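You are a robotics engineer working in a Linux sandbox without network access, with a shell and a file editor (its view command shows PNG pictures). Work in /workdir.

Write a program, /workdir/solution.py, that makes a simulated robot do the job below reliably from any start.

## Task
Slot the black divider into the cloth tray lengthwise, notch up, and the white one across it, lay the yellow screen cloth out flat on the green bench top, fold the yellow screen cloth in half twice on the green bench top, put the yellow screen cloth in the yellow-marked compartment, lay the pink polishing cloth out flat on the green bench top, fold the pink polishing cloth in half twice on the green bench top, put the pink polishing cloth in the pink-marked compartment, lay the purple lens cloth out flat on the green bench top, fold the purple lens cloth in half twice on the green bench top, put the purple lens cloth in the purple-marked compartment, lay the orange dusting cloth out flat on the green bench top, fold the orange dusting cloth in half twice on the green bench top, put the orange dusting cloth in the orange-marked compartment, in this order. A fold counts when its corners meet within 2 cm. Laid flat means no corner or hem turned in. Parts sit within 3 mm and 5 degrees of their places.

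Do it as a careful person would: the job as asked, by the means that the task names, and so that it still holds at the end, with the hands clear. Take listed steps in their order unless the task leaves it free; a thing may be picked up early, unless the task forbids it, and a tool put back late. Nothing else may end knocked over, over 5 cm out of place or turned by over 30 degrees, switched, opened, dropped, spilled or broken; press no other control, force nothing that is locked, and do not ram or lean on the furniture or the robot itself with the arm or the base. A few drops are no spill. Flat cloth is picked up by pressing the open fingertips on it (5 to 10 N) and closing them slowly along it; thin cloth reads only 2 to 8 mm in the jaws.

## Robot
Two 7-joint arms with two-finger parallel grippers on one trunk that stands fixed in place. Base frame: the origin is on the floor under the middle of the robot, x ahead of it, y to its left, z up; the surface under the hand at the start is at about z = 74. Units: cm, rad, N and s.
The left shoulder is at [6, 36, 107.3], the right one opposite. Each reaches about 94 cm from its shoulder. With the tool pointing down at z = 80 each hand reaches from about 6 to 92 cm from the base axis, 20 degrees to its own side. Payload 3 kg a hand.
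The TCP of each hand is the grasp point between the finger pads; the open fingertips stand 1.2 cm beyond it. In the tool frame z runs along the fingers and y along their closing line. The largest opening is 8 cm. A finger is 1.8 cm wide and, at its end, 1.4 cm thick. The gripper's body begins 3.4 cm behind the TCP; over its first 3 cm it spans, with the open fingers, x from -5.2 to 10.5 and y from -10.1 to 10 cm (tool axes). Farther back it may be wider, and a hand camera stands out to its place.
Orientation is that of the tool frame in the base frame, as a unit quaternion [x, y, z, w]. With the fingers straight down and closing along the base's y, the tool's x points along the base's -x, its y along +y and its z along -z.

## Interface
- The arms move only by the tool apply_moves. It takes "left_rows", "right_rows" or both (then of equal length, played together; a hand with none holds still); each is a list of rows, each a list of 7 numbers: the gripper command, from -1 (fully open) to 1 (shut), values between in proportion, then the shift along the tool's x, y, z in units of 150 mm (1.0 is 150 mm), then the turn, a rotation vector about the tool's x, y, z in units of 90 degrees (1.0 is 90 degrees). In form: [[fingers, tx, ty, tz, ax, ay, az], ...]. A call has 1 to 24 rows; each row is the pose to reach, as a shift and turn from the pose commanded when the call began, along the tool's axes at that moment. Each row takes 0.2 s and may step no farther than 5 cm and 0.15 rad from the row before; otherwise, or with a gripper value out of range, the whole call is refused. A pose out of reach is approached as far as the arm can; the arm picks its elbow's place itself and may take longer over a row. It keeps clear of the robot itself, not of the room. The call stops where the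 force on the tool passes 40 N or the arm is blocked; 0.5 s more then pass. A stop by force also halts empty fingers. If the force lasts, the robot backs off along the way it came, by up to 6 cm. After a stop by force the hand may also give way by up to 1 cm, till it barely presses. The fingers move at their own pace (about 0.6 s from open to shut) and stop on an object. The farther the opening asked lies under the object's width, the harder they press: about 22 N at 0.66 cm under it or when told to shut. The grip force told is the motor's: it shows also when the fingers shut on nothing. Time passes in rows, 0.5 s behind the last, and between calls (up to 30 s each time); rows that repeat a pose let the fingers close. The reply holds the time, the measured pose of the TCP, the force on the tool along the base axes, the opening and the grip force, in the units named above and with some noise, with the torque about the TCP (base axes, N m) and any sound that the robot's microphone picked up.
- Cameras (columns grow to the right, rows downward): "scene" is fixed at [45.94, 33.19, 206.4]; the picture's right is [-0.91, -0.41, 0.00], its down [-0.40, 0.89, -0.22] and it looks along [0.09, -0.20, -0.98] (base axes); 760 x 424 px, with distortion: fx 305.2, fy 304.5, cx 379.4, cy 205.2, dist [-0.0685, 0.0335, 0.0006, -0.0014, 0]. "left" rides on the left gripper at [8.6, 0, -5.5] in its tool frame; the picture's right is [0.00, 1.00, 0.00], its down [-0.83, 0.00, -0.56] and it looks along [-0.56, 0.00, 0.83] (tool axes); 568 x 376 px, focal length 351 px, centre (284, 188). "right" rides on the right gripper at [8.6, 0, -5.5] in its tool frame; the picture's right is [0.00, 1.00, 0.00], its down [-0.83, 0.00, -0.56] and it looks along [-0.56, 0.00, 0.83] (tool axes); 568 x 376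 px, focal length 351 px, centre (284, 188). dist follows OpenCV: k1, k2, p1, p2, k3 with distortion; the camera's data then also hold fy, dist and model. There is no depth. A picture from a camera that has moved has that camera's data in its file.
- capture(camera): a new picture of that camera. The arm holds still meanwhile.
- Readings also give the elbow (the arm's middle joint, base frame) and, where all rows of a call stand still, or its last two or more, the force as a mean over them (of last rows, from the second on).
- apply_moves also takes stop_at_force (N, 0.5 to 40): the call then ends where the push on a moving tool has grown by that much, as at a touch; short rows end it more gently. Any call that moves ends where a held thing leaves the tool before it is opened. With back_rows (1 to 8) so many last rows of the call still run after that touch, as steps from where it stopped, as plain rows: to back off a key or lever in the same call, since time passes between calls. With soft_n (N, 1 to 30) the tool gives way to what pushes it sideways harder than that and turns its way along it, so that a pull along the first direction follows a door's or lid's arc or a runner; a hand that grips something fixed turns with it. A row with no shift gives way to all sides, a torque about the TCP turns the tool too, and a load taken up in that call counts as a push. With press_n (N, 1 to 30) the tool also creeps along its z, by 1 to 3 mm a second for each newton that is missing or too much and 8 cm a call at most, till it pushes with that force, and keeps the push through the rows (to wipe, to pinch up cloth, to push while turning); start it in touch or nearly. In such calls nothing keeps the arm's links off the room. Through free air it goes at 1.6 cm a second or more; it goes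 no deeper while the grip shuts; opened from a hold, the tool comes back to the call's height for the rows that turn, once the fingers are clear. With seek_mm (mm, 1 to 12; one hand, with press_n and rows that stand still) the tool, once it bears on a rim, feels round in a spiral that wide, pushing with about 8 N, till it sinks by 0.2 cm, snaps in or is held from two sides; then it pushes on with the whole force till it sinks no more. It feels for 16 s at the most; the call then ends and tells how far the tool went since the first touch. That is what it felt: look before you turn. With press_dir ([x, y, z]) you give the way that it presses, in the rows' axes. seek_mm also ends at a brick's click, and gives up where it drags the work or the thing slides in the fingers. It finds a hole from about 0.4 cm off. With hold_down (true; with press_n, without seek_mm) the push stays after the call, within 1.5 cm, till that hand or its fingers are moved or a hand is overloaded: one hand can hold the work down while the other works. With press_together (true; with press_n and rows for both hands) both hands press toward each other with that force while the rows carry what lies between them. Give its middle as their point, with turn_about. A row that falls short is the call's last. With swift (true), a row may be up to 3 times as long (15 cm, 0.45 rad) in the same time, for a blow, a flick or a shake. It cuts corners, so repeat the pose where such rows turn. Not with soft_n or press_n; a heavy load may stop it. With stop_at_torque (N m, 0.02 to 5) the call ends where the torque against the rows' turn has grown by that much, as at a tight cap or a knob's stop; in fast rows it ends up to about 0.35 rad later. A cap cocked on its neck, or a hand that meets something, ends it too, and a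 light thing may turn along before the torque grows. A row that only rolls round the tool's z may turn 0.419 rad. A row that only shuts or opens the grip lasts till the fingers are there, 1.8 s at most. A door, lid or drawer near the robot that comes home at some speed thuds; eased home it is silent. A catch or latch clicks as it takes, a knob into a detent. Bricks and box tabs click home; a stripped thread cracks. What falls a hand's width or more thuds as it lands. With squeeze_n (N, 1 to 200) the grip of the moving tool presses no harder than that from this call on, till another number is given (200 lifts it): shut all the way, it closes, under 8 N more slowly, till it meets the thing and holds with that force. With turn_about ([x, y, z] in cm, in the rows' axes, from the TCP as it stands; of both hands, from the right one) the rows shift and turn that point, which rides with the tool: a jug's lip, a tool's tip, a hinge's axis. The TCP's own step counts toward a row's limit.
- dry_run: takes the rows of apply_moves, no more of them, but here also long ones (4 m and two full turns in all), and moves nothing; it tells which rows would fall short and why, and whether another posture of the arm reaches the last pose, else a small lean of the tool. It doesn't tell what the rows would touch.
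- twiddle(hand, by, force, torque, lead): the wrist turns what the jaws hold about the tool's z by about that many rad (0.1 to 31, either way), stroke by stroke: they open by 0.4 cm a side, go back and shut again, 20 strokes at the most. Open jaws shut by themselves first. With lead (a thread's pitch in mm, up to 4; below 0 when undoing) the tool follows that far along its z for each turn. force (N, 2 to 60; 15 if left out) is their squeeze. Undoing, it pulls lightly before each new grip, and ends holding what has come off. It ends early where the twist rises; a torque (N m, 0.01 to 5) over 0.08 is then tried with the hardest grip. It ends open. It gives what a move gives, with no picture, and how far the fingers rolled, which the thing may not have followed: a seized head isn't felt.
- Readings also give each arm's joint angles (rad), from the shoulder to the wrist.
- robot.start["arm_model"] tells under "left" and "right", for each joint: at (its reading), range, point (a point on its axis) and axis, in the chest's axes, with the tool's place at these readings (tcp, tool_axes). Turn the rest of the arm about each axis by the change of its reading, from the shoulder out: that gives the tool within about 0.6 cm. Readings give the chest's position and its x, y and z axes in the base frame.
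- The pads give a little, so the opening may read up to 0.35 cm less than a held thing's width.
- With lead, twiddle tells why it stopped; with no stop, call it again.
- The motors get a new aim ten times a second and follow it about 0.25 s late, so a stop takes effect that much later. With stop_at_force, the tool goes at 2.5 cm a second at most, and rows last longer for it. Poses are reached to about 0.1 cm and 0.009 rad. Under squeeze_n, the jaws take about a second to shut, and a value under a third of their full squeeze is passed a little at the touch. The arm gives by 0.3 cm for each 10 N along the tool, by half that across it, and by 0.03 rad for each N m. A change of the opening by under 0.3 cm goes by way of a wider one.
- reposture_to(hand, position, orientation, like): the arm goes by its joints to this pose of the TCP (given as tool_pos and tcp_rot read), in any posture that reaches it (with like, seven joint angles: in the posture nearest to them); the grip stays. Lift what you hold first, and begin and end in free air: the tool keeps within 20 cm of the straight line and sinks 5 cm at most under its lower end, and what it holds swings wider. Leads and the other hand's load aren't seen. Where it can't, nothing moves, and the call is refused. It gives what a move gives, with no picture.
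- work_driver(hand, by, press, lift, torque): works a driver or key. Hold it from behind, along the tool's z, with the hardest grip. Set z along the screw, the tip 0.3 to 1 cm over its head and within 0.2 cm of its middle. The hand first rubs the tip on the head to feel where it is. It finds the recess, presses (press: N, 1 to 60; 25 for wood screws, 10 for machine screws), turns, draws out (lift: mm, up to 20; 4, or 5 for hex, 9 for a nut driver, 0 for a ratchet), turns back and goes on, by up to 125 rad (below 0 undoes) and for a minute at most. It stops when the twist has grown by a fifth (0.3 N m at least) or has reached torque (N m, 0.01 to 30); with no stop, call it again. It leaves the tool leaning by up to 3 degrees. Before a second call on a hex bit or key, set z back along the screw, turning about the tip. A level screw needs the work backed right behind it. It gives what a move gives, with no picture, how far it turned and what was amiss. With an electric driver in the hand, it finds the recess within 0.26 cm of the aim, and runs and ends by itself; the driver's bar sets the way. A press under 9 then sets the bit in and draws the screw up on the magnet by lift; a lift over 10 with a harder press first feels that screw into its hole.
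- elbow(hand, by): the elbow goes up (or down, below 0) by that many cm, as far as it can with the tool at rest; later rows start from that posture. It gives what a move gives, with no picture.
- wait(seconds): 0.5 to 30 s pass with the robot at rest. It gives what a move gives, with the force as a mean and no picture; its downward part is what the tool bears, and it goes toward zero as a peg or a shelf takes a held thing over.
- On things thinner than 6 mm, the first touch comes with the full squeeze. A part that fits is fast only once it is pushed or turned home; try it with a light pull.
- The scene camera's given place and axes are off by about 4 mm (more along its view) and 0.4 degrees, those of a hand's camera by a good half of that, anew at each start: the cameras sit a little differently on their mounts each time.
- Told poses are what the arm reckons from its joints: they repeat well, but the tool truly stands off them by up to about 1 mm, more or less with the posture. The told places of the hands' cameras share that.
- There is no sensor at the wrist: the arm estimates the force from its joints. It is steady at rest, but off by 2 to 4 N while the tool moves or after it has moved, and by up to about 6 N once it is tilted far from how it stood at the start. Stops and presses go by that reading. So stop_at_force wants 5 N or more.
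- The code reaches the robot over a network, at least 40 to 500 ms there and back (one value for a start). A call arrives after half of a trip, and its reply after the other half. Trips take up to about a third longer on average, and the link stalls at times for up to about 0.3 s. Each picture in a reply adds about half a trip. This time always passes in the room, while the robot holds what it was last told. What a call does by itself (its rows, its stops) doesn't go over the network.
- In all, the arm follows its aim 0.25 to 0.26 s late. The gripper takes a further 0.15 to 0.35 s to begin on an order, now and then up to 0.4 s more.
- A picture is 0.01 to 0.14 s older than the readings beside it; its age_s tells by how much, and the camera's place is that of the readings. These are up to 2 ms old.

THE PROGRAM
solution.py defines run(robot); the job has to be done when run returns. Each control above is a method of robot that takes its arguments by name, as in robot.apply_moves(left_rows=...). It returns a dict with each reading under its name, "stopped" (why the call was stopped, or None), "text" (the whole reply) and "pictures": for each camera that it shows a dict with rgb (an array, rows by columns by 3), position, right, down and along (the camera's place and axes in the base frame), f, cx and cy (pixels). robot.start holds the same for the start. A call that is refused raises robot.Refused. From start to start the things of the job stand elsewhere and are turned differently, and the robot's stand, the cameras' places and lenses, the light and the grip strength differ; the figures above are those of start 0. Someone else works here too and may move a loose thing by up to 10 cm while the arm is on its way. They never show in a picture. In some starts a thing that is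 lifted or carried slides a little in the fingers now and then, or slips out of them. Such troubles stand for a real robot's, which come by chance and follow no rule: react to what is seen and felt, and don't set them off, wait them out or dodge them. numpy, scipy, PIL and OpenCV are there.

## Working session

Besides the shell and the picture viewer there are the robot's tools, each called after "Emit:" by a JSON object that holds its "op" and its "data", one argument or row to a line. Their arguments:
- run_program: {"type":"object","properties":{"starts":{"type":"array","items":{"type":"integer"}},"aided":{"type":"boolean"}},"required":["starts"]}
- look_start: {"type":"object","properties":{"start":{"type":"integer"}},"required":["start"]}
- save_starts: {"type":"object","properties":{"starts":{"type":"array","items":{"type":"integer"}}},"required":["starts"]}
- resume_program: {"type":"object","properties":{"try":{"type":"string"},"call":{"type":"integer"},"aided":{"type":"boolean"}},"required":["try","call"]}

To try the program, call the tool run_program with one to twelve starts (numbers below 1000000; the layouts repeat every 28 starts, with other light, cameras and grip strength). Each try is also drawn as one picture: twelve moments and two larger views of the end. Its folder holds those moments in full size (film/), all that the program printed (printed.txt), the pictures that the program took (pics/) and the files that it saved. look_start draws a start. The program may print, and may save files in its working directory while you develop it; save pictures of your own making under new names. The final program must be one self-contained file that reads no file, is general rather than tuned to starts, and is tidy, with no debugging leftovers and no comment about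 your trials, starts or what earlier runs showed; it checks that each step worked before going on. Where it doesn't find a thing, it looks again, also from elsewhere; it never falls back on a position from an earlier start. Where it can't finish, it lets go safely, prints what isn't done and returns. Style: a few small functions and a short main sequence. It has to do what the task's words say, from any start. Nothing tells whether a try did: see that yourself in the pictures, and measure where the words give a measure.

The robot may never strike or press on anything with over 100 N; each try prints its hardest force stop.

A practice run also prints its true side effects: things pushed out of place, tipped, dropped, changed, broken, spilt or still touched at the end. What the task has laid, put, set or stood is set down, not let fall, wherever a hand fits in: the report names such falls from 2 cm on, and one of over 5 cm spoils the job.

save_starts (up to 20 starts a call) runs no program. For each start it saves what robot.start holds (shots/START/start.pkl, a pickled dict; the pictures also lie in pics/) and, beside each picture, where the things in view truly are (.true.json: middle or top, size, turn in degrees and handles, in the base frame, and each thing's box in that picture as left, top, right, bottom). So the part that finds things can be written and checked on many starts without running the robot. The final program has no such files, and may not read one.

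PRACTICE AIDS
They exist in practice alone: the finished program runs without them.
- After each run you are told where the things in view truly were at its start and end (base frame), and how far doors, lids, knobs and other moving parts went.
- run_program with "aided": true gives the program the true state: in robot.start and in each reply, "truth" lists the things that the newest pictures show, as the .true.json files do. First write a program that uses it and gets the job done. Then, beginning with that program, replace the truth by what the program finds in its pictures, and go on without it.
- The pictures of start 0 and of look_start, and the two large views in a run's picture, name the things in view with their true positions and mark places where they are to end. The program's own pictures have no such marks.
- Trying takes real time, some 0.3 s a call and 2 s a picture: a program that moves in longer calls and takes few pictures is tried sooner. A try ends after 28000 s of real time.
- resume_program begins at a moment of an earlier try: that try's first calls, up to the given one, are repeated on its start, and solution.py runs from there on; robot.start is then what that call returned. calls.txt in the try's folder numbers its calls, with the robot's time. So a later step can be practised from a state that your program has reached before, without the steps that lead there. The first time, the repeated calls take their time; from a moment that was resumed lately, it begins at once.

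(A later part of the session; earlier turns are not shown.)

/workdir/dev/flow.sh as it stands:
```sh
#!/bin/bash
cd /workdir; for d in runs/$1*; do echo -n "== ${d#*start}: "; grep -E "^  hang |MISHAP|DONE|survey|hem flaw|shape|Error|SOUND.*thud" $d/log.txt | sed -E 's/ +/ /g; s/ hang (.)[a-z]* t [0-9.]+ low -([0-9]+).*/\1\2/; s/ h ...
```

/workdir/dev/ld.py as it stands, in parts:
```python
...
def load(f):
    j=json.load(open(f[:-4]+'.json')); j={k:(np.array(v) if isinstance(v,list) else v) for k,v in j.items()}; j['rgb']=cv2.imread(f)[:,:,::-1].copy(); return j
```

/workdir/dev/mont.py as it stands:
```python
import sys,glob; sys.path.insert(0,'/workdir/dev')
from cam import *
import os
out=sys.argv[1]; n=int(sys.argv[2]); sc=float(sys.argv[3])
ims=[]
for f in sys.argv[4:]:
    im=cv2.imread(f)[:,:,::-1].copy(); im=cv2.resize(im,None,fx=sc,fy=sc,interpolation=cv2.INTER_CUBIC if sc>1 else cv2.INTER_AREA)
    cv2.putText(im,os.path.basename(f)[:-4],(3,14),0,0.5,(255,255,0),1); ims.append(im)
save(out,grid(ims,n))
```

```bash
cd /workdir; bash dev/flow.sh 128 | cut -c1-260 | head -150
```

```text
== 206: l26 r29  lay@255 a363 d34.7 h8.1  lay@295 a619 d35.6  lay@336 a627 d36. b0.25r0.22  f1@377 a315 d25.5 b0.39r0.33  f2@448 a160 d1.2  f2@464 a161 d1.2 b0.36r0.27  f2@472 a161 d1.2  in@518 a168 d1.6 b0.83r0.55 DONE yellow 518.7 l13 r21 l32  lay@655 a311 d
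== 224: l27 r31  lay@173 a389 d34.3 h1.9  lay@216 a634 d35.9  lay@260 a627 d36.1 b0.05r0.26  f1@305 a301 d25.6 b0.40r0.52  f1@342 a303 d25.1 b0.37r0.43  f2@416 a156 d0.6  f2@433 a156 d0.6 b0.37r0.25  f2@440 a156 d0.6  in@489 a166 d1.1 b1.19r0.95 DONE yellow 48
== 225: l27 r30  lay@170 a332 d34.1 h4.0  lay@204 a344 d34.2 h3.4  lay@242 a586 d34.9  lay@284 a602 d35.7 b0.40r0.76  f1@329 a321 d25.9 b0.71r0.56  f2@403 a167 d2.3  f2@420 a168 d2.3 b0.81r0.73 MISHAP 420.4  the second fold is uneven l22 r31  lay@530 a216 d34.
== 226: l23 r25 l29  lay@196 a454 d35. h1.2  lay@236 a620 d35.6  lay@278 a629 d35.7 b0.14r0.24  f1@322 a311 d25.2 b0.45r0.35  f1@357 a308 d24.7 b0.45r0.42  f1@391 a308 d24.4 b0.56r0.46  f1@425 a312 d25.3 b0.54r0.49 MISHAP 425.9  the far corners would not come 
== 227: l27 r31  lay@156 a361 d34.9 h1.4  lay@196 a617 d35.6  lay@234 a625 d35.8 b0.22r0.19  f1@275 a308 d25. b0.44r0.34  f2@339 a170 d2.8  f2@354 a169 d2.8 b0.92r0.80 MISHAP 354.9  the second fold is uneven l24 r31  lay@457 a379 d34.7 h1.1  lay@492 a625 d35.6
== 228: l26 r29  lay@184 a358 d34. h2.2  lay@222 a621 d35.8  lay@261 a624 d36.1 b0.16r0.19  f1@303 a306 d25.4 b0.45r0.35  f2@368 a160 d1.5  f2@383 a160 d1.4 b0.89r0.61 MISHAP 383.7  the second fold is uneven l23 r30  lay@496 a287 d32.1 h9.9  lay@552 a388 d27.7
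== 229: l29  lay@145 a224 d32.9 l25 r29  lay@254 a412 d32.7 h1.4  lay@294 a626 d35.6  lay@336 a633 d36. b0.09r0.17  f1@379 a314 d25.3 b0.48r0.32  f1@414 a311 d25.2 b0.36r0.26  f2@485 a172 d3.6  f2@501 a175 d3.6 b1.16r0.94 MISHAP 501.6  the second fold is uneve
== 230: l29  lay@149 a307 d32.4 h3.5  lay@203 a620 d35.6 h0.8  lay@245 a619 d35.6  lay@289 a629 d36. b0.14r0.19  f1@337 a320 d25.6 b0.44r0.42  f2@409 a163 d1.8  f2@425 a164 d1.8 b0.65r0.60  f2@433 a164 d1.8  in@484 a168 d1.8 b0.93r0.71 DONE yellow 484.1 l14 r3
== 231: l15 r26 l29  lay@214 a413 d33. h0.9  lay@255 a607 d34.9  lay@295 a623 d35.8 b0.22r0.24  f1@347 a314 d25. b0.31r0.25  f2@417 a165 d0.9  f2@434 a165 d0.9 b0.65r0.51  f2@445 a165 d0.9  in@495 a168 d1.1 b0.81r0.79 DONE yellow 495.6 l17 r21 l25 r29  lay@669
== 232: l27 r30  lay@181 a364 d34.8 h1.5  lay@218 a634 d35.8  lay@259 a640 d36.1 b0.22r0.19  f1@301 a310 d25.1 b0.47r0.34  f2@366 a157 d1.9  f2@381 a158 d1.6 b0.52r0.42  f2@391 a158 d1.6  in@437 a169 d1.9 b1.16r0.97 DONE yellow 437.8 l17 r23 l28 r30  lay@621 a
== 235: l29  lay@141 a339 d30. h1.7  lay@181 a616 d35.3  lay@223 a627 d35.5 b0.25r0.34  f1@267 a311 d25.4 b0.41r0.31  f2@336 a159 d1.4  f2@353 a161 d1.3 b0.45r0.35  f2@360 a161 d1.3  in@409 a166 d2.1 b0.68r0.62 DONE yellow 409.3 l17 r29  lay@532 a401 d32.9 h1.
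== 247: l26 l28 r30  lay@234 a350 d34.4 h2.1  lay@273 a637 d35.6  lay@317 a645 d35.9 b0.30r0.21  f1@360 a314 d25.1 b0.37r0.27  f2@432 a161 d2.6  f2@449 a165 d3.2 b1.35r0.92 MISHAP 449.1  the second fold is uneven l22 r31  lay@567 a390 d34.7 h1.2  lay@607 a637 
```

```bash
cd /workdir; grep -nE "MISHAP|marks|DONE|!!|SOUND|survey|hem flaw|pinch " runs/128_start206/log.txt | cut -c1-200 | tail -50; cat runs/128_start206/printed.txt | cut -c1-600; grep -n "stopped" runs/128_start206/trace.txt | grep -v "stop_at_force" | cut -c1-420
```

```text
1:   marks {'yellow': array([ 36.25, -17.64]), 'pink': array([ 53.7 , -17.61]), 'purple': array([ 36.26, -34.07]), 'orange': array([ 53.69, -34.06])}
18:   pinch 59.0 0 [76.63] [(1.8, 0.17)]
21:   marks {'yellow': array([ 36.32, -17.77]), 'pink': array([ 53.78, -17.73]), 'purple': array([ 36.38, -34.22]), 'orange': array([ 53.84, -34.18])}
32:   marks {'yellow': array([ 36.5, -17.7]), 'pink': array([ 53.92, -17.68]), 'purple': array([ 36.5, -34.1]), 'orange': array([ 53.91, -34.1 ])}
35:   pinch 136.7 0 [76.13] [(1.0, 0.0)]
36:   pinch 152.1 0 [75.66] [(6.2, 0.51)]
53: survey yellow lay t 255.8 area 363 (0.6, 76.2) [ 6.9 16.9 22.  23.8 24.5 34.7]
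54:  hem flaw 8.1 [46.6 31.2] [53.93 11.38]
64: survey yellow lay t 295.4 area 619 (0.99, 75.0) [24.3 24.4 24.9 25.  34.1 35.6]
70: survey yellow lay t 336.1 area 627 (1.0, 74.7) [24.9 25.  25.1 25.2 34.8 36. ]
73:   pinch 350.8 0 [75.39, 75.41] [(2.2, 0.2), (2.2, 0.24)]
78: survey yellow f1 t 377.9 area 315 (0.51, 75.5) [ 0.4  0.4 24.8 25.1 25.2 25.5]
88:   pinch 404.6 0 [75.41] [(2.6, 0.24)]
102: survey yellow f2 t 448.9 area 160 (0.27, 75.4) [0.2 0.4 0.9 1.  1.1 1.2]
107: survey yellow f2 t 464.3 area 161 (0.27, 75.1) [0.2 0.4 0.9 1.  1.1 1.2]
111:   marks {'yellow': array([ 36.53, -17.75]), 'pink': array([ 53.95, -17.73]), 'purple': array([ 36.53, -34.16]), 'orange': array([ 53.95, -34.15])}
113: survey yellow f2 t 472.4 area 161 (0.27, 75.1) [0.2 0.4 0.9 1.  1.1 1.2]
125: survey yellow in t 518.7 area 168 (0.27, 76.1) [0.6 0.8 0.9 1.  1.5 1.6]
129:DONE yellow 518.7
131:   pinch 539.1 0 [75.83] [(6.5, 0.88)]
150: survey pink lay t 655.2 area 311 (0.52, 77.9) [ 3.6 14.2 17.5 23.7 24.3 32.3]
151:  hem flaw 9.1 [55.82 17.64] [51.75 -0.34]
161: survey pink lay t 698.2 area 575 (0.9, 77.7) [21.2 22.  22.1 24.9 28.5 34.9]
163:  hem flaw 1.7 [59.16 23.09] [54.81 -1.63]
170:MISHAP 727.2 ('pink',) stopped in row 18 (right hand): the force on the tool passed its limit at 60 N (the readings are from after the stop); the commanded pose is now the measured one
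173:   pinch 776.8 0 [75.79] [(9.5, 0.65)]
188:MISHAP 871.5 ('pink',) stopped in row 16 (right hand): the force on the tool passed its limit at 40 N (the readings are from after the stop); the commanded pose is now the measured one
190:   pinch 906.1 0 [76.02] [(7.2, 0.92)]
214:MISHAP 1065.0 ('pink',) the cloth would not open
151:536.3 l [35.41 53.38 75.86 -0.34  0.11  0.23  1.39] F[0.5 0.7 5.5] q[-0.42  0.31 -0.01  2.83  0.38  0.   -0.82] {} stopped in row 12 (left hand): the held thing left the tool; the commanded pose is now the measured one
207:727.2 l [ 39.66  23.6   78.05 -90.08   2.92   0.     0.17] F[ 2.2 -0.1  0.1] q[-0.06  0.25  0.3   2.82 -0.3   0.07 -1.04] r [40.24  0.8  79.77 89.66  4.46 -1.69  0.44] F[0.2 0.8 2.4] q[ 0.63  0.4   0.17  2.42 -0.12  0.26 -0.67] {} stopped in row 18 (right hand): the force on the tool passed its limit at 60 N (the readings are from after the stop); the commanded pose is now the measured one
238:871.5 l [  48.47   25.31   78.98 -108.23    2.77    0.12    0.2 ] F[ 0.7 -1.6 -0.9] q[ 0.15  0.31  0.09  2.58  0.09  0.26 -1.74] r [40.44 -0.25 79.32 72.03  3.01 -0.34  0.27] F[-0.2 -1.3  4.1] q[ 0.55  0.41  0.21  2.42 -0.23  0.28 -0.3 ] {} stopped in row 16 (right hand): the force on the tool passed its limit at 40 N (the readings are from after the stop); the commanded pose is now the measured one
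```

View /workdir/runs/128_start206/film.png

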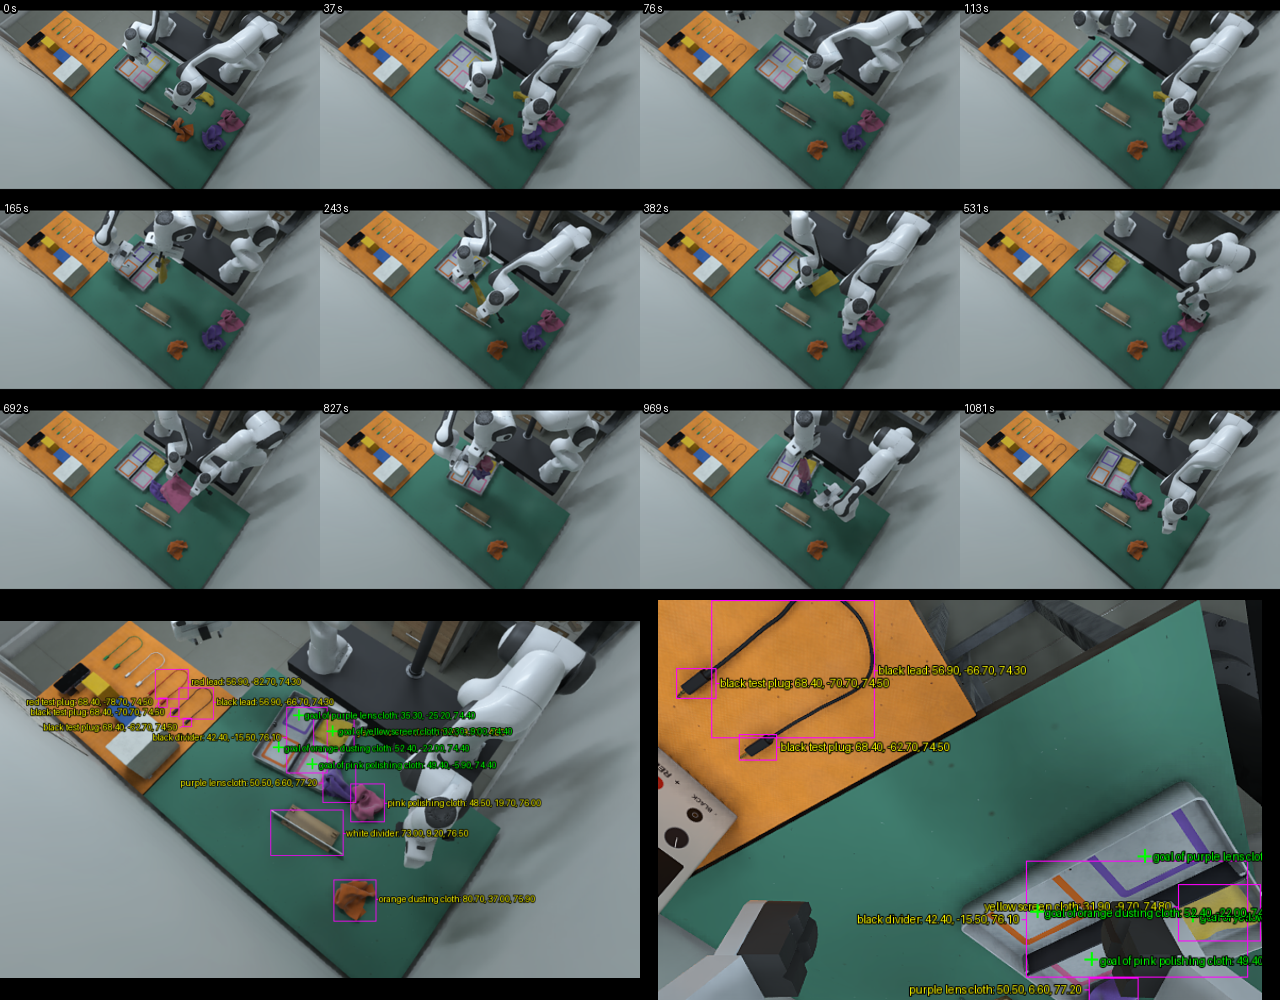

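```bash
cd /workdir; sed -n 129,172p runs/128_start206/log.txt | cut -c1-200; ls runs/128_start206/pics | grep png | tail -60 | tr '\n' ' '; grep -n capture runs/128_start206/calls.txt | sed -n 30,80p | cut -c1-100; ls runs/128_start206/film
```

```text
DONE yellow 518.7
   elbow 521.6 1.8 right [0.061, -0.332, -0.595] [-0.454, -0.279, -0.106] 0.04 None
   pinch 539.1 0 [75.83] [(6.5, 0.88)]
   grips 0.61 12.3 [-2.5 -2.6  0.3]
  hang left t 562.0 low -13.7 margin 0.33
   aim turn 12 corner [ 1.7 -0.3  0.6] drops [ 0.3  6.3 13.2 14. ]
   grips 0.31 34.4 [ 1.5 -0.   0.5]
   grips 0.31 33.9 [ 1.6 -0.1  0.4]
   elbow 576.4 2.2 right [-0.003, 0.051, 0.712] [0.346, 0.04, 0.349] 0.02 None
  hang right t 592.1 low -21.2 margin 0.33
   aim turn -82 corner [ 1.8  0.3 -0.2] drops [ 0.3  4.7 19.5 21.6]
   grips 0.17 34.2 [0.8 0.  0.6]
   grips 0.17 34.1 [ 0.8 -0.1  0.6]
  hang left t 625.5 low -32.6 margin 0.49
   aim turn -9 corner [-3.7  4.9  3.1] drops [ 0.6 24.2 24.9 35.5]
   grips 0.0 26.8 [-3.8  4.9  3.6]
   grips 0.14 33.9 [-2.4  4.7  2.3]
   grips 0.14 34.2 [0.9 0.  0.7] 0.17 34.1 [ 1.7 -3.5  9.6]
   corners hanging [[57.2, 35.4, 102.4], [63.0, 19.8, 85.1], [69.8, 8.2, 93.6], [56.8, 14.9, 88.5]]
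   F [1.8, -2.0, 0.1] [-0.3, 0.9, -1.7]
   edge 23.23
 survey pink lay t 655.2 area 311 (0.52, 77.9) [ 3.6 14.2 17.5 23.7 24.3 32.3]
  hem flaw 9.1 [55.82 17.64] [51.75 -0.34]
   scoop 670.5 {'left': (74.01, 0.17), 'right': (74.48, 0.17)}
   grips 0.17 34.1 [-0.6 -0.1  0.6] 0.17 34.5 [ 0.8  0.  -0.3]
   taut 16.65 22.45 [0.0, -3.5, -0.1] [-0.7, 3.1, 1.1] stopped in row 10 (right hand): the force on the tool change
   grips 0.17 34.2 [-0.5 -0.   0.6] 0.17 34.4 [ 0.9  0.  -0.3]
   corners hanging [[65.1, 24.6, 78.6], [63.0, 22.4, 102.6], [62.9, 0.3, 103.4], [57.3, 3.1, 79.4]]
   F [1.1, 0.2, -1.0] [-2.9, 0.9, -0.8]
   elbow 694.3 2.6 left [-0.876, -0.374, 1.41] [0.059, -0.038, 0.6] 0.04 None
   elbow 696.9 1.3 right [0.084, -0.295, 0.295] [0.396, -0.284, -0.031] 0.08 None
   edge 23.16
 survey pink lay t 698.2 area 575 (0.9, 77.7) [21.2 22.  22.1 24.9 28.5 34.9]
  blunt [0.67 0.02 1.59 0.62]
  hem flaw 1.7 [59.16 23.09] [54.81 -1.63]
   scoop 714.5 {'left': (74.02, 0.17), 'right': (74.55, 0.44)}
   grips 0.17 33.7 [ 0.5 -0.1  0.7] 0.44 32.1 [ 0.3 -1.1 -2.7]
   taut 22.25 24.27 [2.0, -2.3, -0.3] [0.1, 5.4, -0.4] stopped in row 13 (right hand): the force on the tool change
   grips 0.17 33.9 [0.6 0.  0.7] 0.41 31.7 [ 0.1 -1.1 -2.6]
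   corners hanging [[63.0, 24.3, 102.5], [62.9, 18.9, 78.0], [59.6, -4.2, 82.4], [64.2, 0.3, 105.8]]
   F [-0.2, 0.3, 0.4] [-0.4, -1.0, -0.3]
MISHAP 727.2 ('pink',) stopped in row 18 (right hand): the force on the tool passed its limit at 60 N (the readings are from after the stop); the commanded pose is now the measured one
   elbow 748.3 2.3 left [-0.59, 0.017, 0.545] [-0.59, 0.017, 0.545] 0.0 None
   elbow 750.6 1.8 right [0.024, -0.332, -0.559] [-0.487, -0.281, -0.073] 0.05 None
247_right.png 249_right.png 256_right.png 258_right.png 261_right.png 264_left.png 273_right.png 275_right.png 277_right.png 280_right.png 282_right.png 289_left.png 291_left.png 293_left.png 296_left.png 298_left.png 305_right.png 307_right.png 309_right.png 312_right.png 314_right.png 323_left.png 340_left.png 359_left.png 368_right.png 370_right.png 372_right.png 374_right.png 376_right.png 385_left.png 387_left.png 389_left.png 391_left.png 393_left.png 407_left.png 414_right.png 417_right.png 419_right.png 421_right.png 423_right.png 431_left.png 433_left.png 435_left.png 437_left.png 439_left.png 446_right.png 448_right.png 450_right.png 452_right.png 454_right.png 461_left.png 463_left.png 465_left.png 467_left.png 470_left.png 476_right.png 478_right.png 480_right.png 482_right.png 484_right.png 124:124 295.5 s capture
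137:137 336.3 s capture
153:153 378.0 s capture
158:158 393.1 s capture
159:159 393.3 s capture
165:165 408.0 s capture
166:166 408.2 s capture
168:168 410.3 s capture
171:171 414.2 s capture
185:185 449.1 s capture
194:194 464.5 s capture
196:196 467.7 s capture
199:199 472.5 s capture
202:202 481.5 s capture
204:204 486.6 s capture
205:205 486.9 s capture
207:207 491.8 s capture
213:213 508.3 s capture
215:215 511.0 s capture
218:218 518.8 s capture
221:221 523.5 s capture
229:229 550.8 s capture
231:231 553.2 s capture
233:233 556.2 s capture
235:235 559.2 s capture
237:237 562.1 s capture
244:244 581.2 s capture
246:246 583.2 s capture
248:248 586.3 s capture
250:250 589.3 s capture
252:252 592.3 s capture
259:259 615.2 s capture
261:261 616.7 s capture
263:263 619.7 s capture
265:265 622.7 s capture
267:267 625.6 s capture
276:276 655.4 s capture
291:291 698.4 s capture
309:309 752.5 s capture
317:317 788.8 s capture
319:319 791.1 s capture
321:321 794.1 s capture
323:323 797.1 s capture
325:325 800.1 s capture
333:333 838.5 s capture
335:335 840.2 s capture
337:337 843.2 s capture
339:339 846.2 s capture
341:341 849.2 s capture
354:354 892.3 s capture
361:361 916.4 s capture
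00_0s.png
01_37s.png
02_76s.png
03_113s.png
04_165s.png
05_243s.png
06_382s.png
07_531s.png
08_692s.png
09_827s.png
10_969s.png
11_1081s.png
```

```bash
cd /workdir; P=runs/128_start206/pics; python3 dev/mont.py view/a.png 3 0.75 $P/264_left.png $P/273_right.png $P/282_right.png $P/289_left.png $P/305_right.png $P/323_left.png $P/340_left.png $P/359_left.png $P/407_left.png; sed -n 150,190p runs/128_start206/trace.txt | cut -c1-330
```

```text
531.0 l [35.3  53.37 75.83  0.34 -0.11  0.23  5.51] F[ 0.2 -1.   2.9] q[-0.41  0.31 -0.02  2.83  0.39  0.   -0.82] {'stop_at_force': 5} stopped in row 17 (left hand): the force on the tool changed by as much as was asked; the commanded pose now lies on the row's line, as far along as the tool got
536.3 l [35.41 53.38 75.86 -0.34  0.11  0.23  1.39] F[0.5 0.7 5.5] q[-0.42  0.31 -0.01  2.83  0.38  0.   -0.82] {} stopped in row 12 (left hand): the held thing left the tool; the commanded pose is now the measured one
539.1 l [35.37 53.45 75.96  0.34  0.    0.34  0.88] F[-0.3  0.7  6.5] q[-0.41  0.3  -0.02  2.83  0.39  0.   -0.81] {} 
541.7 l [ 36.56  49.77 106.78  -0.23  -0.11  -0.34   0.61] F[ 1.9  0.3 -1.6] q[-0.2  -0.69 -0.21  2.7  -0.14  1.13 -0.31] {} 
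547.8 l [  49.96    0.12  125.2  -129.84    0.1    -0.05    0.51] F[0.8 0.  0.8] q[ 0.57  0.04  0.12  1.56 -0.    1.55 -1.58] r [ 54.98 -30.01 104.02 101.81  55.01   0.35   7.99] F[-0.9  1.   0. ] q[-0.17  0.09 -0.01  2.15  0.86  1.47 -2.32] {} 
550.6 l [  50.12   -0.08  124.88 -157.99    0.02    0.11    0.51] F[ 1.4 -0.4 -1.3] q[ 0.56  0.04  0.13  1.56 -0.    1.54 -2.07] r [ 55.18 -24.32  99.91 102.12  69.89  -0.05   7.99] F[-1.   0.2  0. ] q[-0.17  0.24  0.04  2.15  1.08  1.52 -2.44] {} 
553.0 l [  49.89    0.04  125.08 -158.32    0.11   -0.02    0.51] F[ 1.9  0.1 -0.8] q[ 0.56  0.04  0.13  1.56 -0.    1.54 -2.08] r [ 55.19 -24.48 118.62 102.12  69.89  -0.05   7.99] F[-1.   2.  -1.4] q[-0.19 -0.01  0.02  2.02  1.09  1.74 -2.12] {} 
556.0 l [  49.99   -0.02  124.98 -113.1    -0.1     0.06    0.51] F[1.  0.  0.3] q[ 0.56  0.04  0.13  1.56 -0.01  1.54 -1.28] r [ 55.16 -24.39 118.56 102.12  69.89  -0.05   7.99] F[-0.3  2.2 -1.4] q[-0.18 -0.01  0.02  2.02  1.09  1.73 -2.12] {} 
559.0 l [ 50.06  -0.03 124.95 -67.82   0.16  -0.03   0.51] F[-0.2  1.2  0.2] q[ 0.56  0.04  0.13  1.56 -0.    1.54 -0.5 ] r [ 55.14 -24.37 118.54 100.9   70.46   0.75   7.99] F[-0.8  1.7 -2. ] q[-0.18 -0.01  0.02  2.03  1.1   1.73 -2.12] {} 
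562.0 l [ 49.97   0.03 125.05 -23.07  -0.     0.     0.51] F[ 1.5 -1.1 -1.5] q[ 0.56  0.04  0.12  1.56 -0.01  1.54  0.29] r [ 55.2  -24.32 118.54 103.1   69.79  -1.32   7.99] F[-1.2  1.7 -1.6] q[-0.18 -0.01  0.02  2.03  1.09  1.73 -2.13] {} 
566.4 l [ 49.99  -0.02 124.96 -77.98  -0.18  -0.14   0.48] F[ 1.9  0.3 -0.7] q[ 0.55  0.04  0.15  1.56 -0.01  1.55 -0.67] r [ 54.7   -9.71 111.7  103.38  84.98  -1.03   5.98] F[-0.8  1.6 -1.4] q[-0.04  0.12  0.16  2.15  1.43  1.58 -2.28] {} 
570.5 r [ 52.74   0.07 112.77 100.32  85.4    1.74   0.31] F[-0.1  1.9 -1.7] q[ 0.07  0.12  0.26  2.14  1.56  1.41 -2.25] {} 
572.7 l [ 50.1    6.02 116.02 -90.13  45.15   0.32   0.48] F[ 0.1 -2.  -1.7] q[ 0.54 -0.25 -0.11  2.26  0.87  0.95 -1.61] r [ 50.03  -6.   116.01  89.94  44.61  -0.06   0.31] F[-0.7  1.7 -1.5] q[ 0.06 -0.26  0.33  2.25  0.97  1.03 -1.66] {} 
576.4 l [  50.03   23.99  105.07 -101.93   59.7    -0.08    7.96] F[ 1.6 -1.8  1.5] q[ 0.46 -0.07 -0.55  2.34  0.96  1.41 -2.31] r [ 50.02   0.02 124.97  59.84  -0.     0.     0.31] F[ 0.3 -2.3 -0.1] q[-0.    0.05  0.71  1.56 -0.03  1.54 -0.34] {} 
581.1 r [ 49.97   0.05 124.95  22.01  -0.13  -0.09   0.31] F[-0.3  1.7 -0.7] q[ 0.36  0.04  0.34  1.56 -0.02  1.54  0.31] l [  55.15   24.35   99.93 -102.17   70.54    0.06    7.96] F[ 1.5 -2.1 -0.3] q[ 0.38  0.29 -0.55  2.14  1.18  1.65 -2.49] {} 
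583.0 r [ 50.02  -0.05 125.04  22.15  -0.13  -0.09   0.31] F[-0.3  1.5 -0.8] q[ 0.35  0.04  0.34  1.56 -0.02  1.55  0.31] l [  55.12   24.36  111.09 -101.94   69.74   -0.19    7.96] F[ 2.6 -2.6 -1. ] q[ 0.38  0.07 -0.54  2.1   1.1   1.68 -2.27] {} 
586.2 r [ 50.01  -0.02 124.98  66.74   0.16   0.03   0.31] F[-1.2  0.6 -1.3] q[ 0.34  0.04  0.35  1.57 -0.01  1.54 -0.47] l [  55.19   24.38  111.06 -101.76   69.79   -0.31    7.96] F[ 3.1 -2.8 -0.7] q[ 0.38  0.08 -0.54  2.1   1.1   1.68 -2.27] {} 
589.2 r [ 49.99   0.01 124.98 111.76   0.16  -0.03   0.31] F[-0.9  0.3 -0.3] q[ 0.33  0.04  0.36  1.56 -0.01  1.54 -1.25] l [  55.24   24.35  111.05 -102.31   70.      0.59    7.96] F[ 1.4 -4.1 -1.3] q[ 0.38  0.08 -0.54  2.1   1.11  1.67 -2.27] {} 
592.1 r [ 50.01   0.02 125.04 157.16  -0.27   0.18   0.27] F[-0.4  0.7 -0.3] q[ 0.32  0.04  0.38  1.56 -0.02  1.54 -2.05] l [  55.16   24.36  111.03 -102.31   70.      0.59    7.96] F[ 1.9 -3.5 -1. ] q[ 0.38  0.07 -0.54  2.11  1.11  1.67 -2.27] {} 
598.5 r [ 49.98  -0.01 124.97  19.92  -0.09   0.13   0.27] F[-1.   0.  -0.4] q[ 0.36  0.04  0.34  1.56 -0.01  1.54  0.35] l [  53.8    14.64  104.77 -100.72   84.25   -1.58    6.56] F[-0.5 -2.2 -0.3] q[ 0.41  0.23 -0.42  2.2   1.41  1.71 -2.44] {} 
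601.3 r [ 49.99  -0.04 125.01   8.15  -0.11   0.01   0.27] F[-0.3  0.8 -0.3] q[ 0.36  0.04  0.33  1.56 -0.01  1.54  0.55] l [  53.77   13.72  104.25 -101.8    84.99    0.02    5.98] F[-1.  -2.9  1.2] q[ 0.42  0.24 -0.41  2.2   1.44  1.7  -2.45] {} 
605.2 l [  51.61    3.96  105.09 -102.02   84.99   -0.21    0.17] F[ 1.5 -1.3 -0.7] q[ 0.59  0.2  -0.36  2.23  1.58  1.54 -2.42] {} 
609.0 r [ 49.98  -6.5  116.03  89.6   45.18  -0.1    0.27] F[-0.2  0.6 -0.1] q[ 0.49 -0.26 -0.08  2.27  0.88  0.96 -1.61] l [ 50.06   6.44 116.03 -90.09  44.72   0.21   0.17] F[ 2.3 -2.5 -2.3] q[ 0.6  -0.26 -0.18  2.27  0.84  0.94 -1.59] {} 
612.5 r [ 50.14 -23.95 105.02 102.38  59.86  -0.2    7.99] F[0.6 2.1 0.3] q[ 0.36 -0.06 -0.45  2.33  0.96  1.42 -2.31] l [  49.99    0.01  125.04 -119.74    0.3    -0.17    0.17] F[ 0.4 -0.8 -1.5] q[ 0.67  0.04  0.01  1.56  0.01  1.55 -1.41] {} 
615.0 l [  50.03   -0.01  124.97 -158.1    -0.2     0.16    0.17] F[ 1.8 -0.8 -1.2] q[ 0.66  0.04  0.03  1.57 -0.    1.54 -2.07] r [ 55.16 -24.37  99.91 102.37  70.06  -0.24   7.99] F[-0.8  1.5  1.3] q[ 0.29  0.27 -0.45  2.15  1.16  1.62 -2.48] {} 
616.5 l [  49.92    0.08  124.97 -157.99   -0.09   -0.45    0.17] F[ 1.6  0.  -0.8] q[ 0.66  0.04  0.03  1.56 -0.01  1.55 -2.07] r [ 55.14 -24.34  98.2  102.37  70.06  -0.24   7.99] F[-0.1  0.5  1.8] q[ 0.29  0.3  -0.44  2.15  1.17  1.61 -2.52] {} 
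619.5 l [  50.     -0.04  125.02 -113.26    0.16    0.03    0.17] F[ 0.3  0.3 -2. ] q[ 0.65  0.04  0.03  1.56  0.    1.54 -1.29] r [ 55.19 -24.42  98.13 101.02  69.94   0.81   7.99] F[-0.2  1.1  0.8] q[ 0.29  0.3  -0.45  2.15  1.17  1.61 -2.51] {} 
622.5 l [ 50.01  -0.04 125.   -67.98   0.1    0.06   0.17] F[ 0.7 -0.1 -0.1] q[ 0.65  0.04  0.03  1.56 -0.    1.54 -0.5 ] r [ 55.19 -24.42  98.12 101.02  69.94   0.81   7.99] F[-0.2  0.8  1. ] q[ 0.29  0.3  -0.45  2.15  1.17  1.61 -2.51] {} 
625.5 l [ 50.03   0.03 124.97 -22.96  -0.     0.     0.14] F[ 1.3  0.1 -2.5] q[0.65 0.04 0.04 1.57 0.   1.54 0.28] r [ 55.14 -24.32  98.21 102.79  70.18  -0.56   7.99] F[ 0.1 -0.1  1. ] q[ 0.28  0.3  -0.44  2.15  1.17  1.62 -2.52] {} 
630.7 l [ 50.05  -0.   125.07 -99.41  -0.06  -0.25   0.14] F[ 1.4 -2.2 -1.4] q[ 0.62  0.04  0.07  1.55 -0.    1.55 -1.05] r [ 58.23 -14.44  96.41 100.88  84.82   0.72   6.09] F[-0.5  1.9 -1.1] q[ 0.3   0.5  -0.32  2.02  1.46  1.72 -2.54] {} 
634.8 r [ 56.1   -4.57  97.37 105.84  84.94  -3.72   0.  ] F[-2.   1.7  0.4] q[ 0.41  0.45 -0.21  2.07  1.58  1.57 -2.51] {} 
638.8 r [55.64 -2.61 98.45 99.59 85.35  2.53  0.14] F[-0.5  1.9 -0.3] q[ 0.45  0.43 -0.21  2.07  1.61  1.55 -2.48] {} 
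641.9 l [ 50.02  13.81 107.93 -90.18  15.03   0.11   0.14] F[ 1.7 -2.   0.2] q[ 0.6  -0.23 -0.2   2.33  0.25  0.94 -1.3 ] r [ 49.97 -13.91 108.    89.92  14.62   0.01   0.17] F[-0.5  1.3 -1.7] q[ 0.52 -0.22 -0.11  2.33  0.26  0.95 -1.31] {} 
645.0 l [ 57.44  34.6  103.17 -71.67   2.87  -0.05   0.14] F[ 1.8 -2.   0.1] q[ 0.37 -0.07 -0.35  2.25  0.03  0.93 -1.25] r [ 66.11   8.18 103.27 108.07   3.19  -0.1    0.17] F[-0.3  0.9 -1.7] q[ 0.65  0.68 -0.05  1.18  0.09  1.27 -1.29] {} 
649.1 l [ 35.31  27.24  76.22 -72.34   3.12   0.01   0.14] F[ 2.2 -0.2 -0.7] q[ 0.09  0.3   0.4   2.88  0.97 -0.09 -1.77] r [ 43.9    0.77  76.21 107.91   2.71  -0.02   0.17] F[ 0.3  1.1 -0.7] q[ 0.76  0.53  0.01  2.27  0.12  0.32 -1.23] {} 
651.9 l [ 33.19  26.68  81.15 -71.59   3.01  -9.87   4.01] F[ 2.6 -1.1 -0.9] q[ 0.32 -0.02  0.04  2.97  0.48  0.33 -1.36] r [ 41.85   0.15  81.19 107.94   3.2    9.85   4.01] F[-0.8  0.4 -0.8] q[ 0.69  0.4   0.08  2.26  0.16  0.61 -1.27] {} 
655.2 l [ 48.    11.8  109.97 -90.07 -27.92  -0.27   7.99] F[ 2.1 -0.9  0.1] q[ 0.34 -0.03  0.33  2.02 -0.36  1.48 -0.81] r [ 43.07 -21.89  95.97  45.03  -0.21   0.09   7.99] F[-2.3  1.2 -0.9] q[ 0.42 -0.28 -0.06  2.69 -0.02  0.73 -0.41] {} 
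658.1 l [  55.19   16.79   75.94 -103.23    0.12   -1.7     3.6 ] F[ 0.3 -1.4  1.2] q[ 0.16  0.56  0.18  2.23 -0.24  0.4  -1.26] r [51.36  0.7  76.03 77.25  0.12  1.81  3.57] F[-0.7  1.7  1.1] q[ 0.58  0.64  0.09  2.04 -0.06  0.48 -0.64] {} 
661.0 l [  55.11   16.79   75.31 -103.23    0.12   -1.7     3.6 ] F[-0.3 -1.   1.7] q[ 0.17  0.57  0.17  2.23 -0.24  0.39 -1.26] {'stop_at_force': 5} stopped in row 11 (left hand): the force on the tool changed by as much as was asked; the commanded pose now lies on the row's line, as far along as the tool got
663.5 r [51.38  0.75 75.78 77.09  0.03  1.88  3.57] F[-0.4  1.   2.7] q[ 0.58  0.65  0.09  2.04 -0.06  0.47 -0.64] {'stop_at_force': 5} stopped in row 9 (right hand): the force on the tool changed by as much as was asked; the commanded pose now lies on the row's line, as far along as the tool got
669.5 l [  52.3    17.52   76.43 -102.66   -0.16   -0.02    0.17] F[ 0.6 -0.9 -0.3] q[ 0.17  0.49  0.17  2.36 -0.27  0.31 -1.22] r [48.48  1.34 76.78 77.18 -0.14 -0.18  0.17] F[ 0.9  1.1 -0.6] q[ 0.65  0.59  0.07  2.13 -0.09  0.43 -0.56] {} 
```

View /workdir/view/a.png

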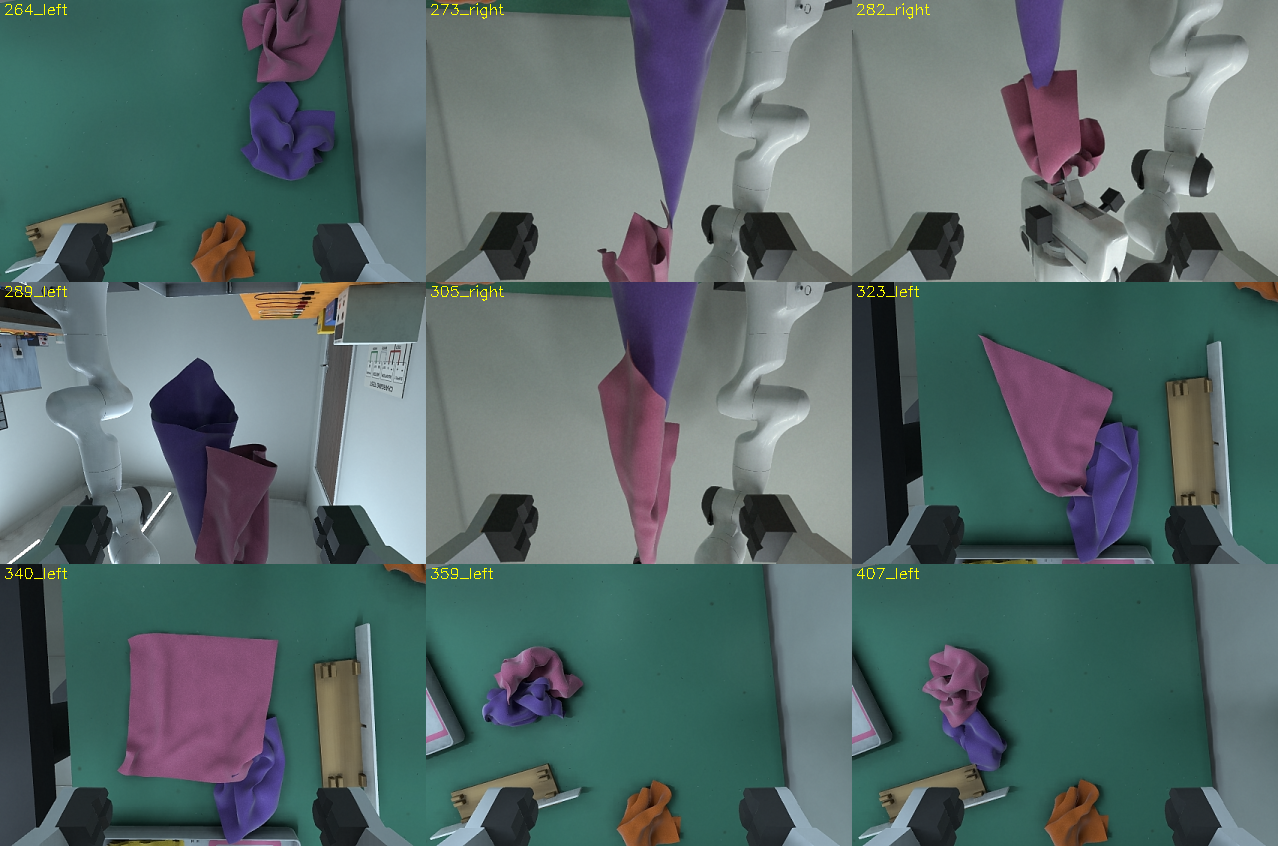

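```bash
cd /workdir; ls shots | sort -n | tr '\n' ' '; ls shots/10 shots/10/pics; for r in 125 126 127 128; do ls -d runs/${r}_* | sed 's/.*start//' | awk '{printf "%d(%d) ", $1, $1%28}'; echo; done
cat > dev/touch.py <<'E'
import cv2, numpy as np, glob, json
ims=[]
for s in range(28):
    f=glob.glob(f'shots/{s}/pics/*scene.png')
    if not f: ims.append(np.zeros((240,240,3),np.uint8)); continue
    im=cv2.imread(f[0]); t=json.load(open(f[0].replace('.png','.true.json')))
    t=t if isinstance(t,list) else t.get('things',t)
    b=np.array([x['box'] for x in t if 'cloth' in x['name'] and 'tray' not in x['name'] and 'goal' not in x['name'] and 'box' in x])
    c=((b[:,:2].min(0)+b[:,2:].max(0))/2).astype(int)
    im=cv2.copyMakeBorder(im,90,90,90,90,0)[c[1]:c[1]+180,c[0]:c[0]+180]
    im=cv2.resize(np.clip(im*(110/im.mean()),0,255).astype(np.uint8),(240,240),interpolation=cv2.INTER_CUBIC); cv2.putText(im,str(s),(3,18),0,.6,(0,255,255),2); ims.append(im)
cv2.imwrite('view/a.png',np.vstack([np.hstack(ims[i:i+7]) for i in range(0,28,7)]))
E
python3 dev/touch.py
```

```text
0 1 2 3 4 5 6 7 8 9 10 11 12 13 14 15 16 17 18 19 20 21 22 23 24 25 26 27 shots/10:
pics
start.pkl

shots/10/pics:
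000_left.json
000_left.png
000_left.true.json
000_right.json
000_right.png
000_right.true.json
000_scene.json
000_scene.png
000_scene.true.json
32(4) 
191(23) 192(24) 193(25) 194(26) 195(27) 196(0) 197(1) 198(2) 199(3) 200(4) 203(7) 204(8) 
205(9) 206(10) 207(11) 208(12) 209(13) 210(14) 211(15) 212(16) 213(17) 217(21) 219(23) 223(27) 
206(10) 224(0) 225(1) 226(2) 227(3) 228(4) 229(5) 230(6) 231(7) 232(8) 235(11) 247(23) 
```

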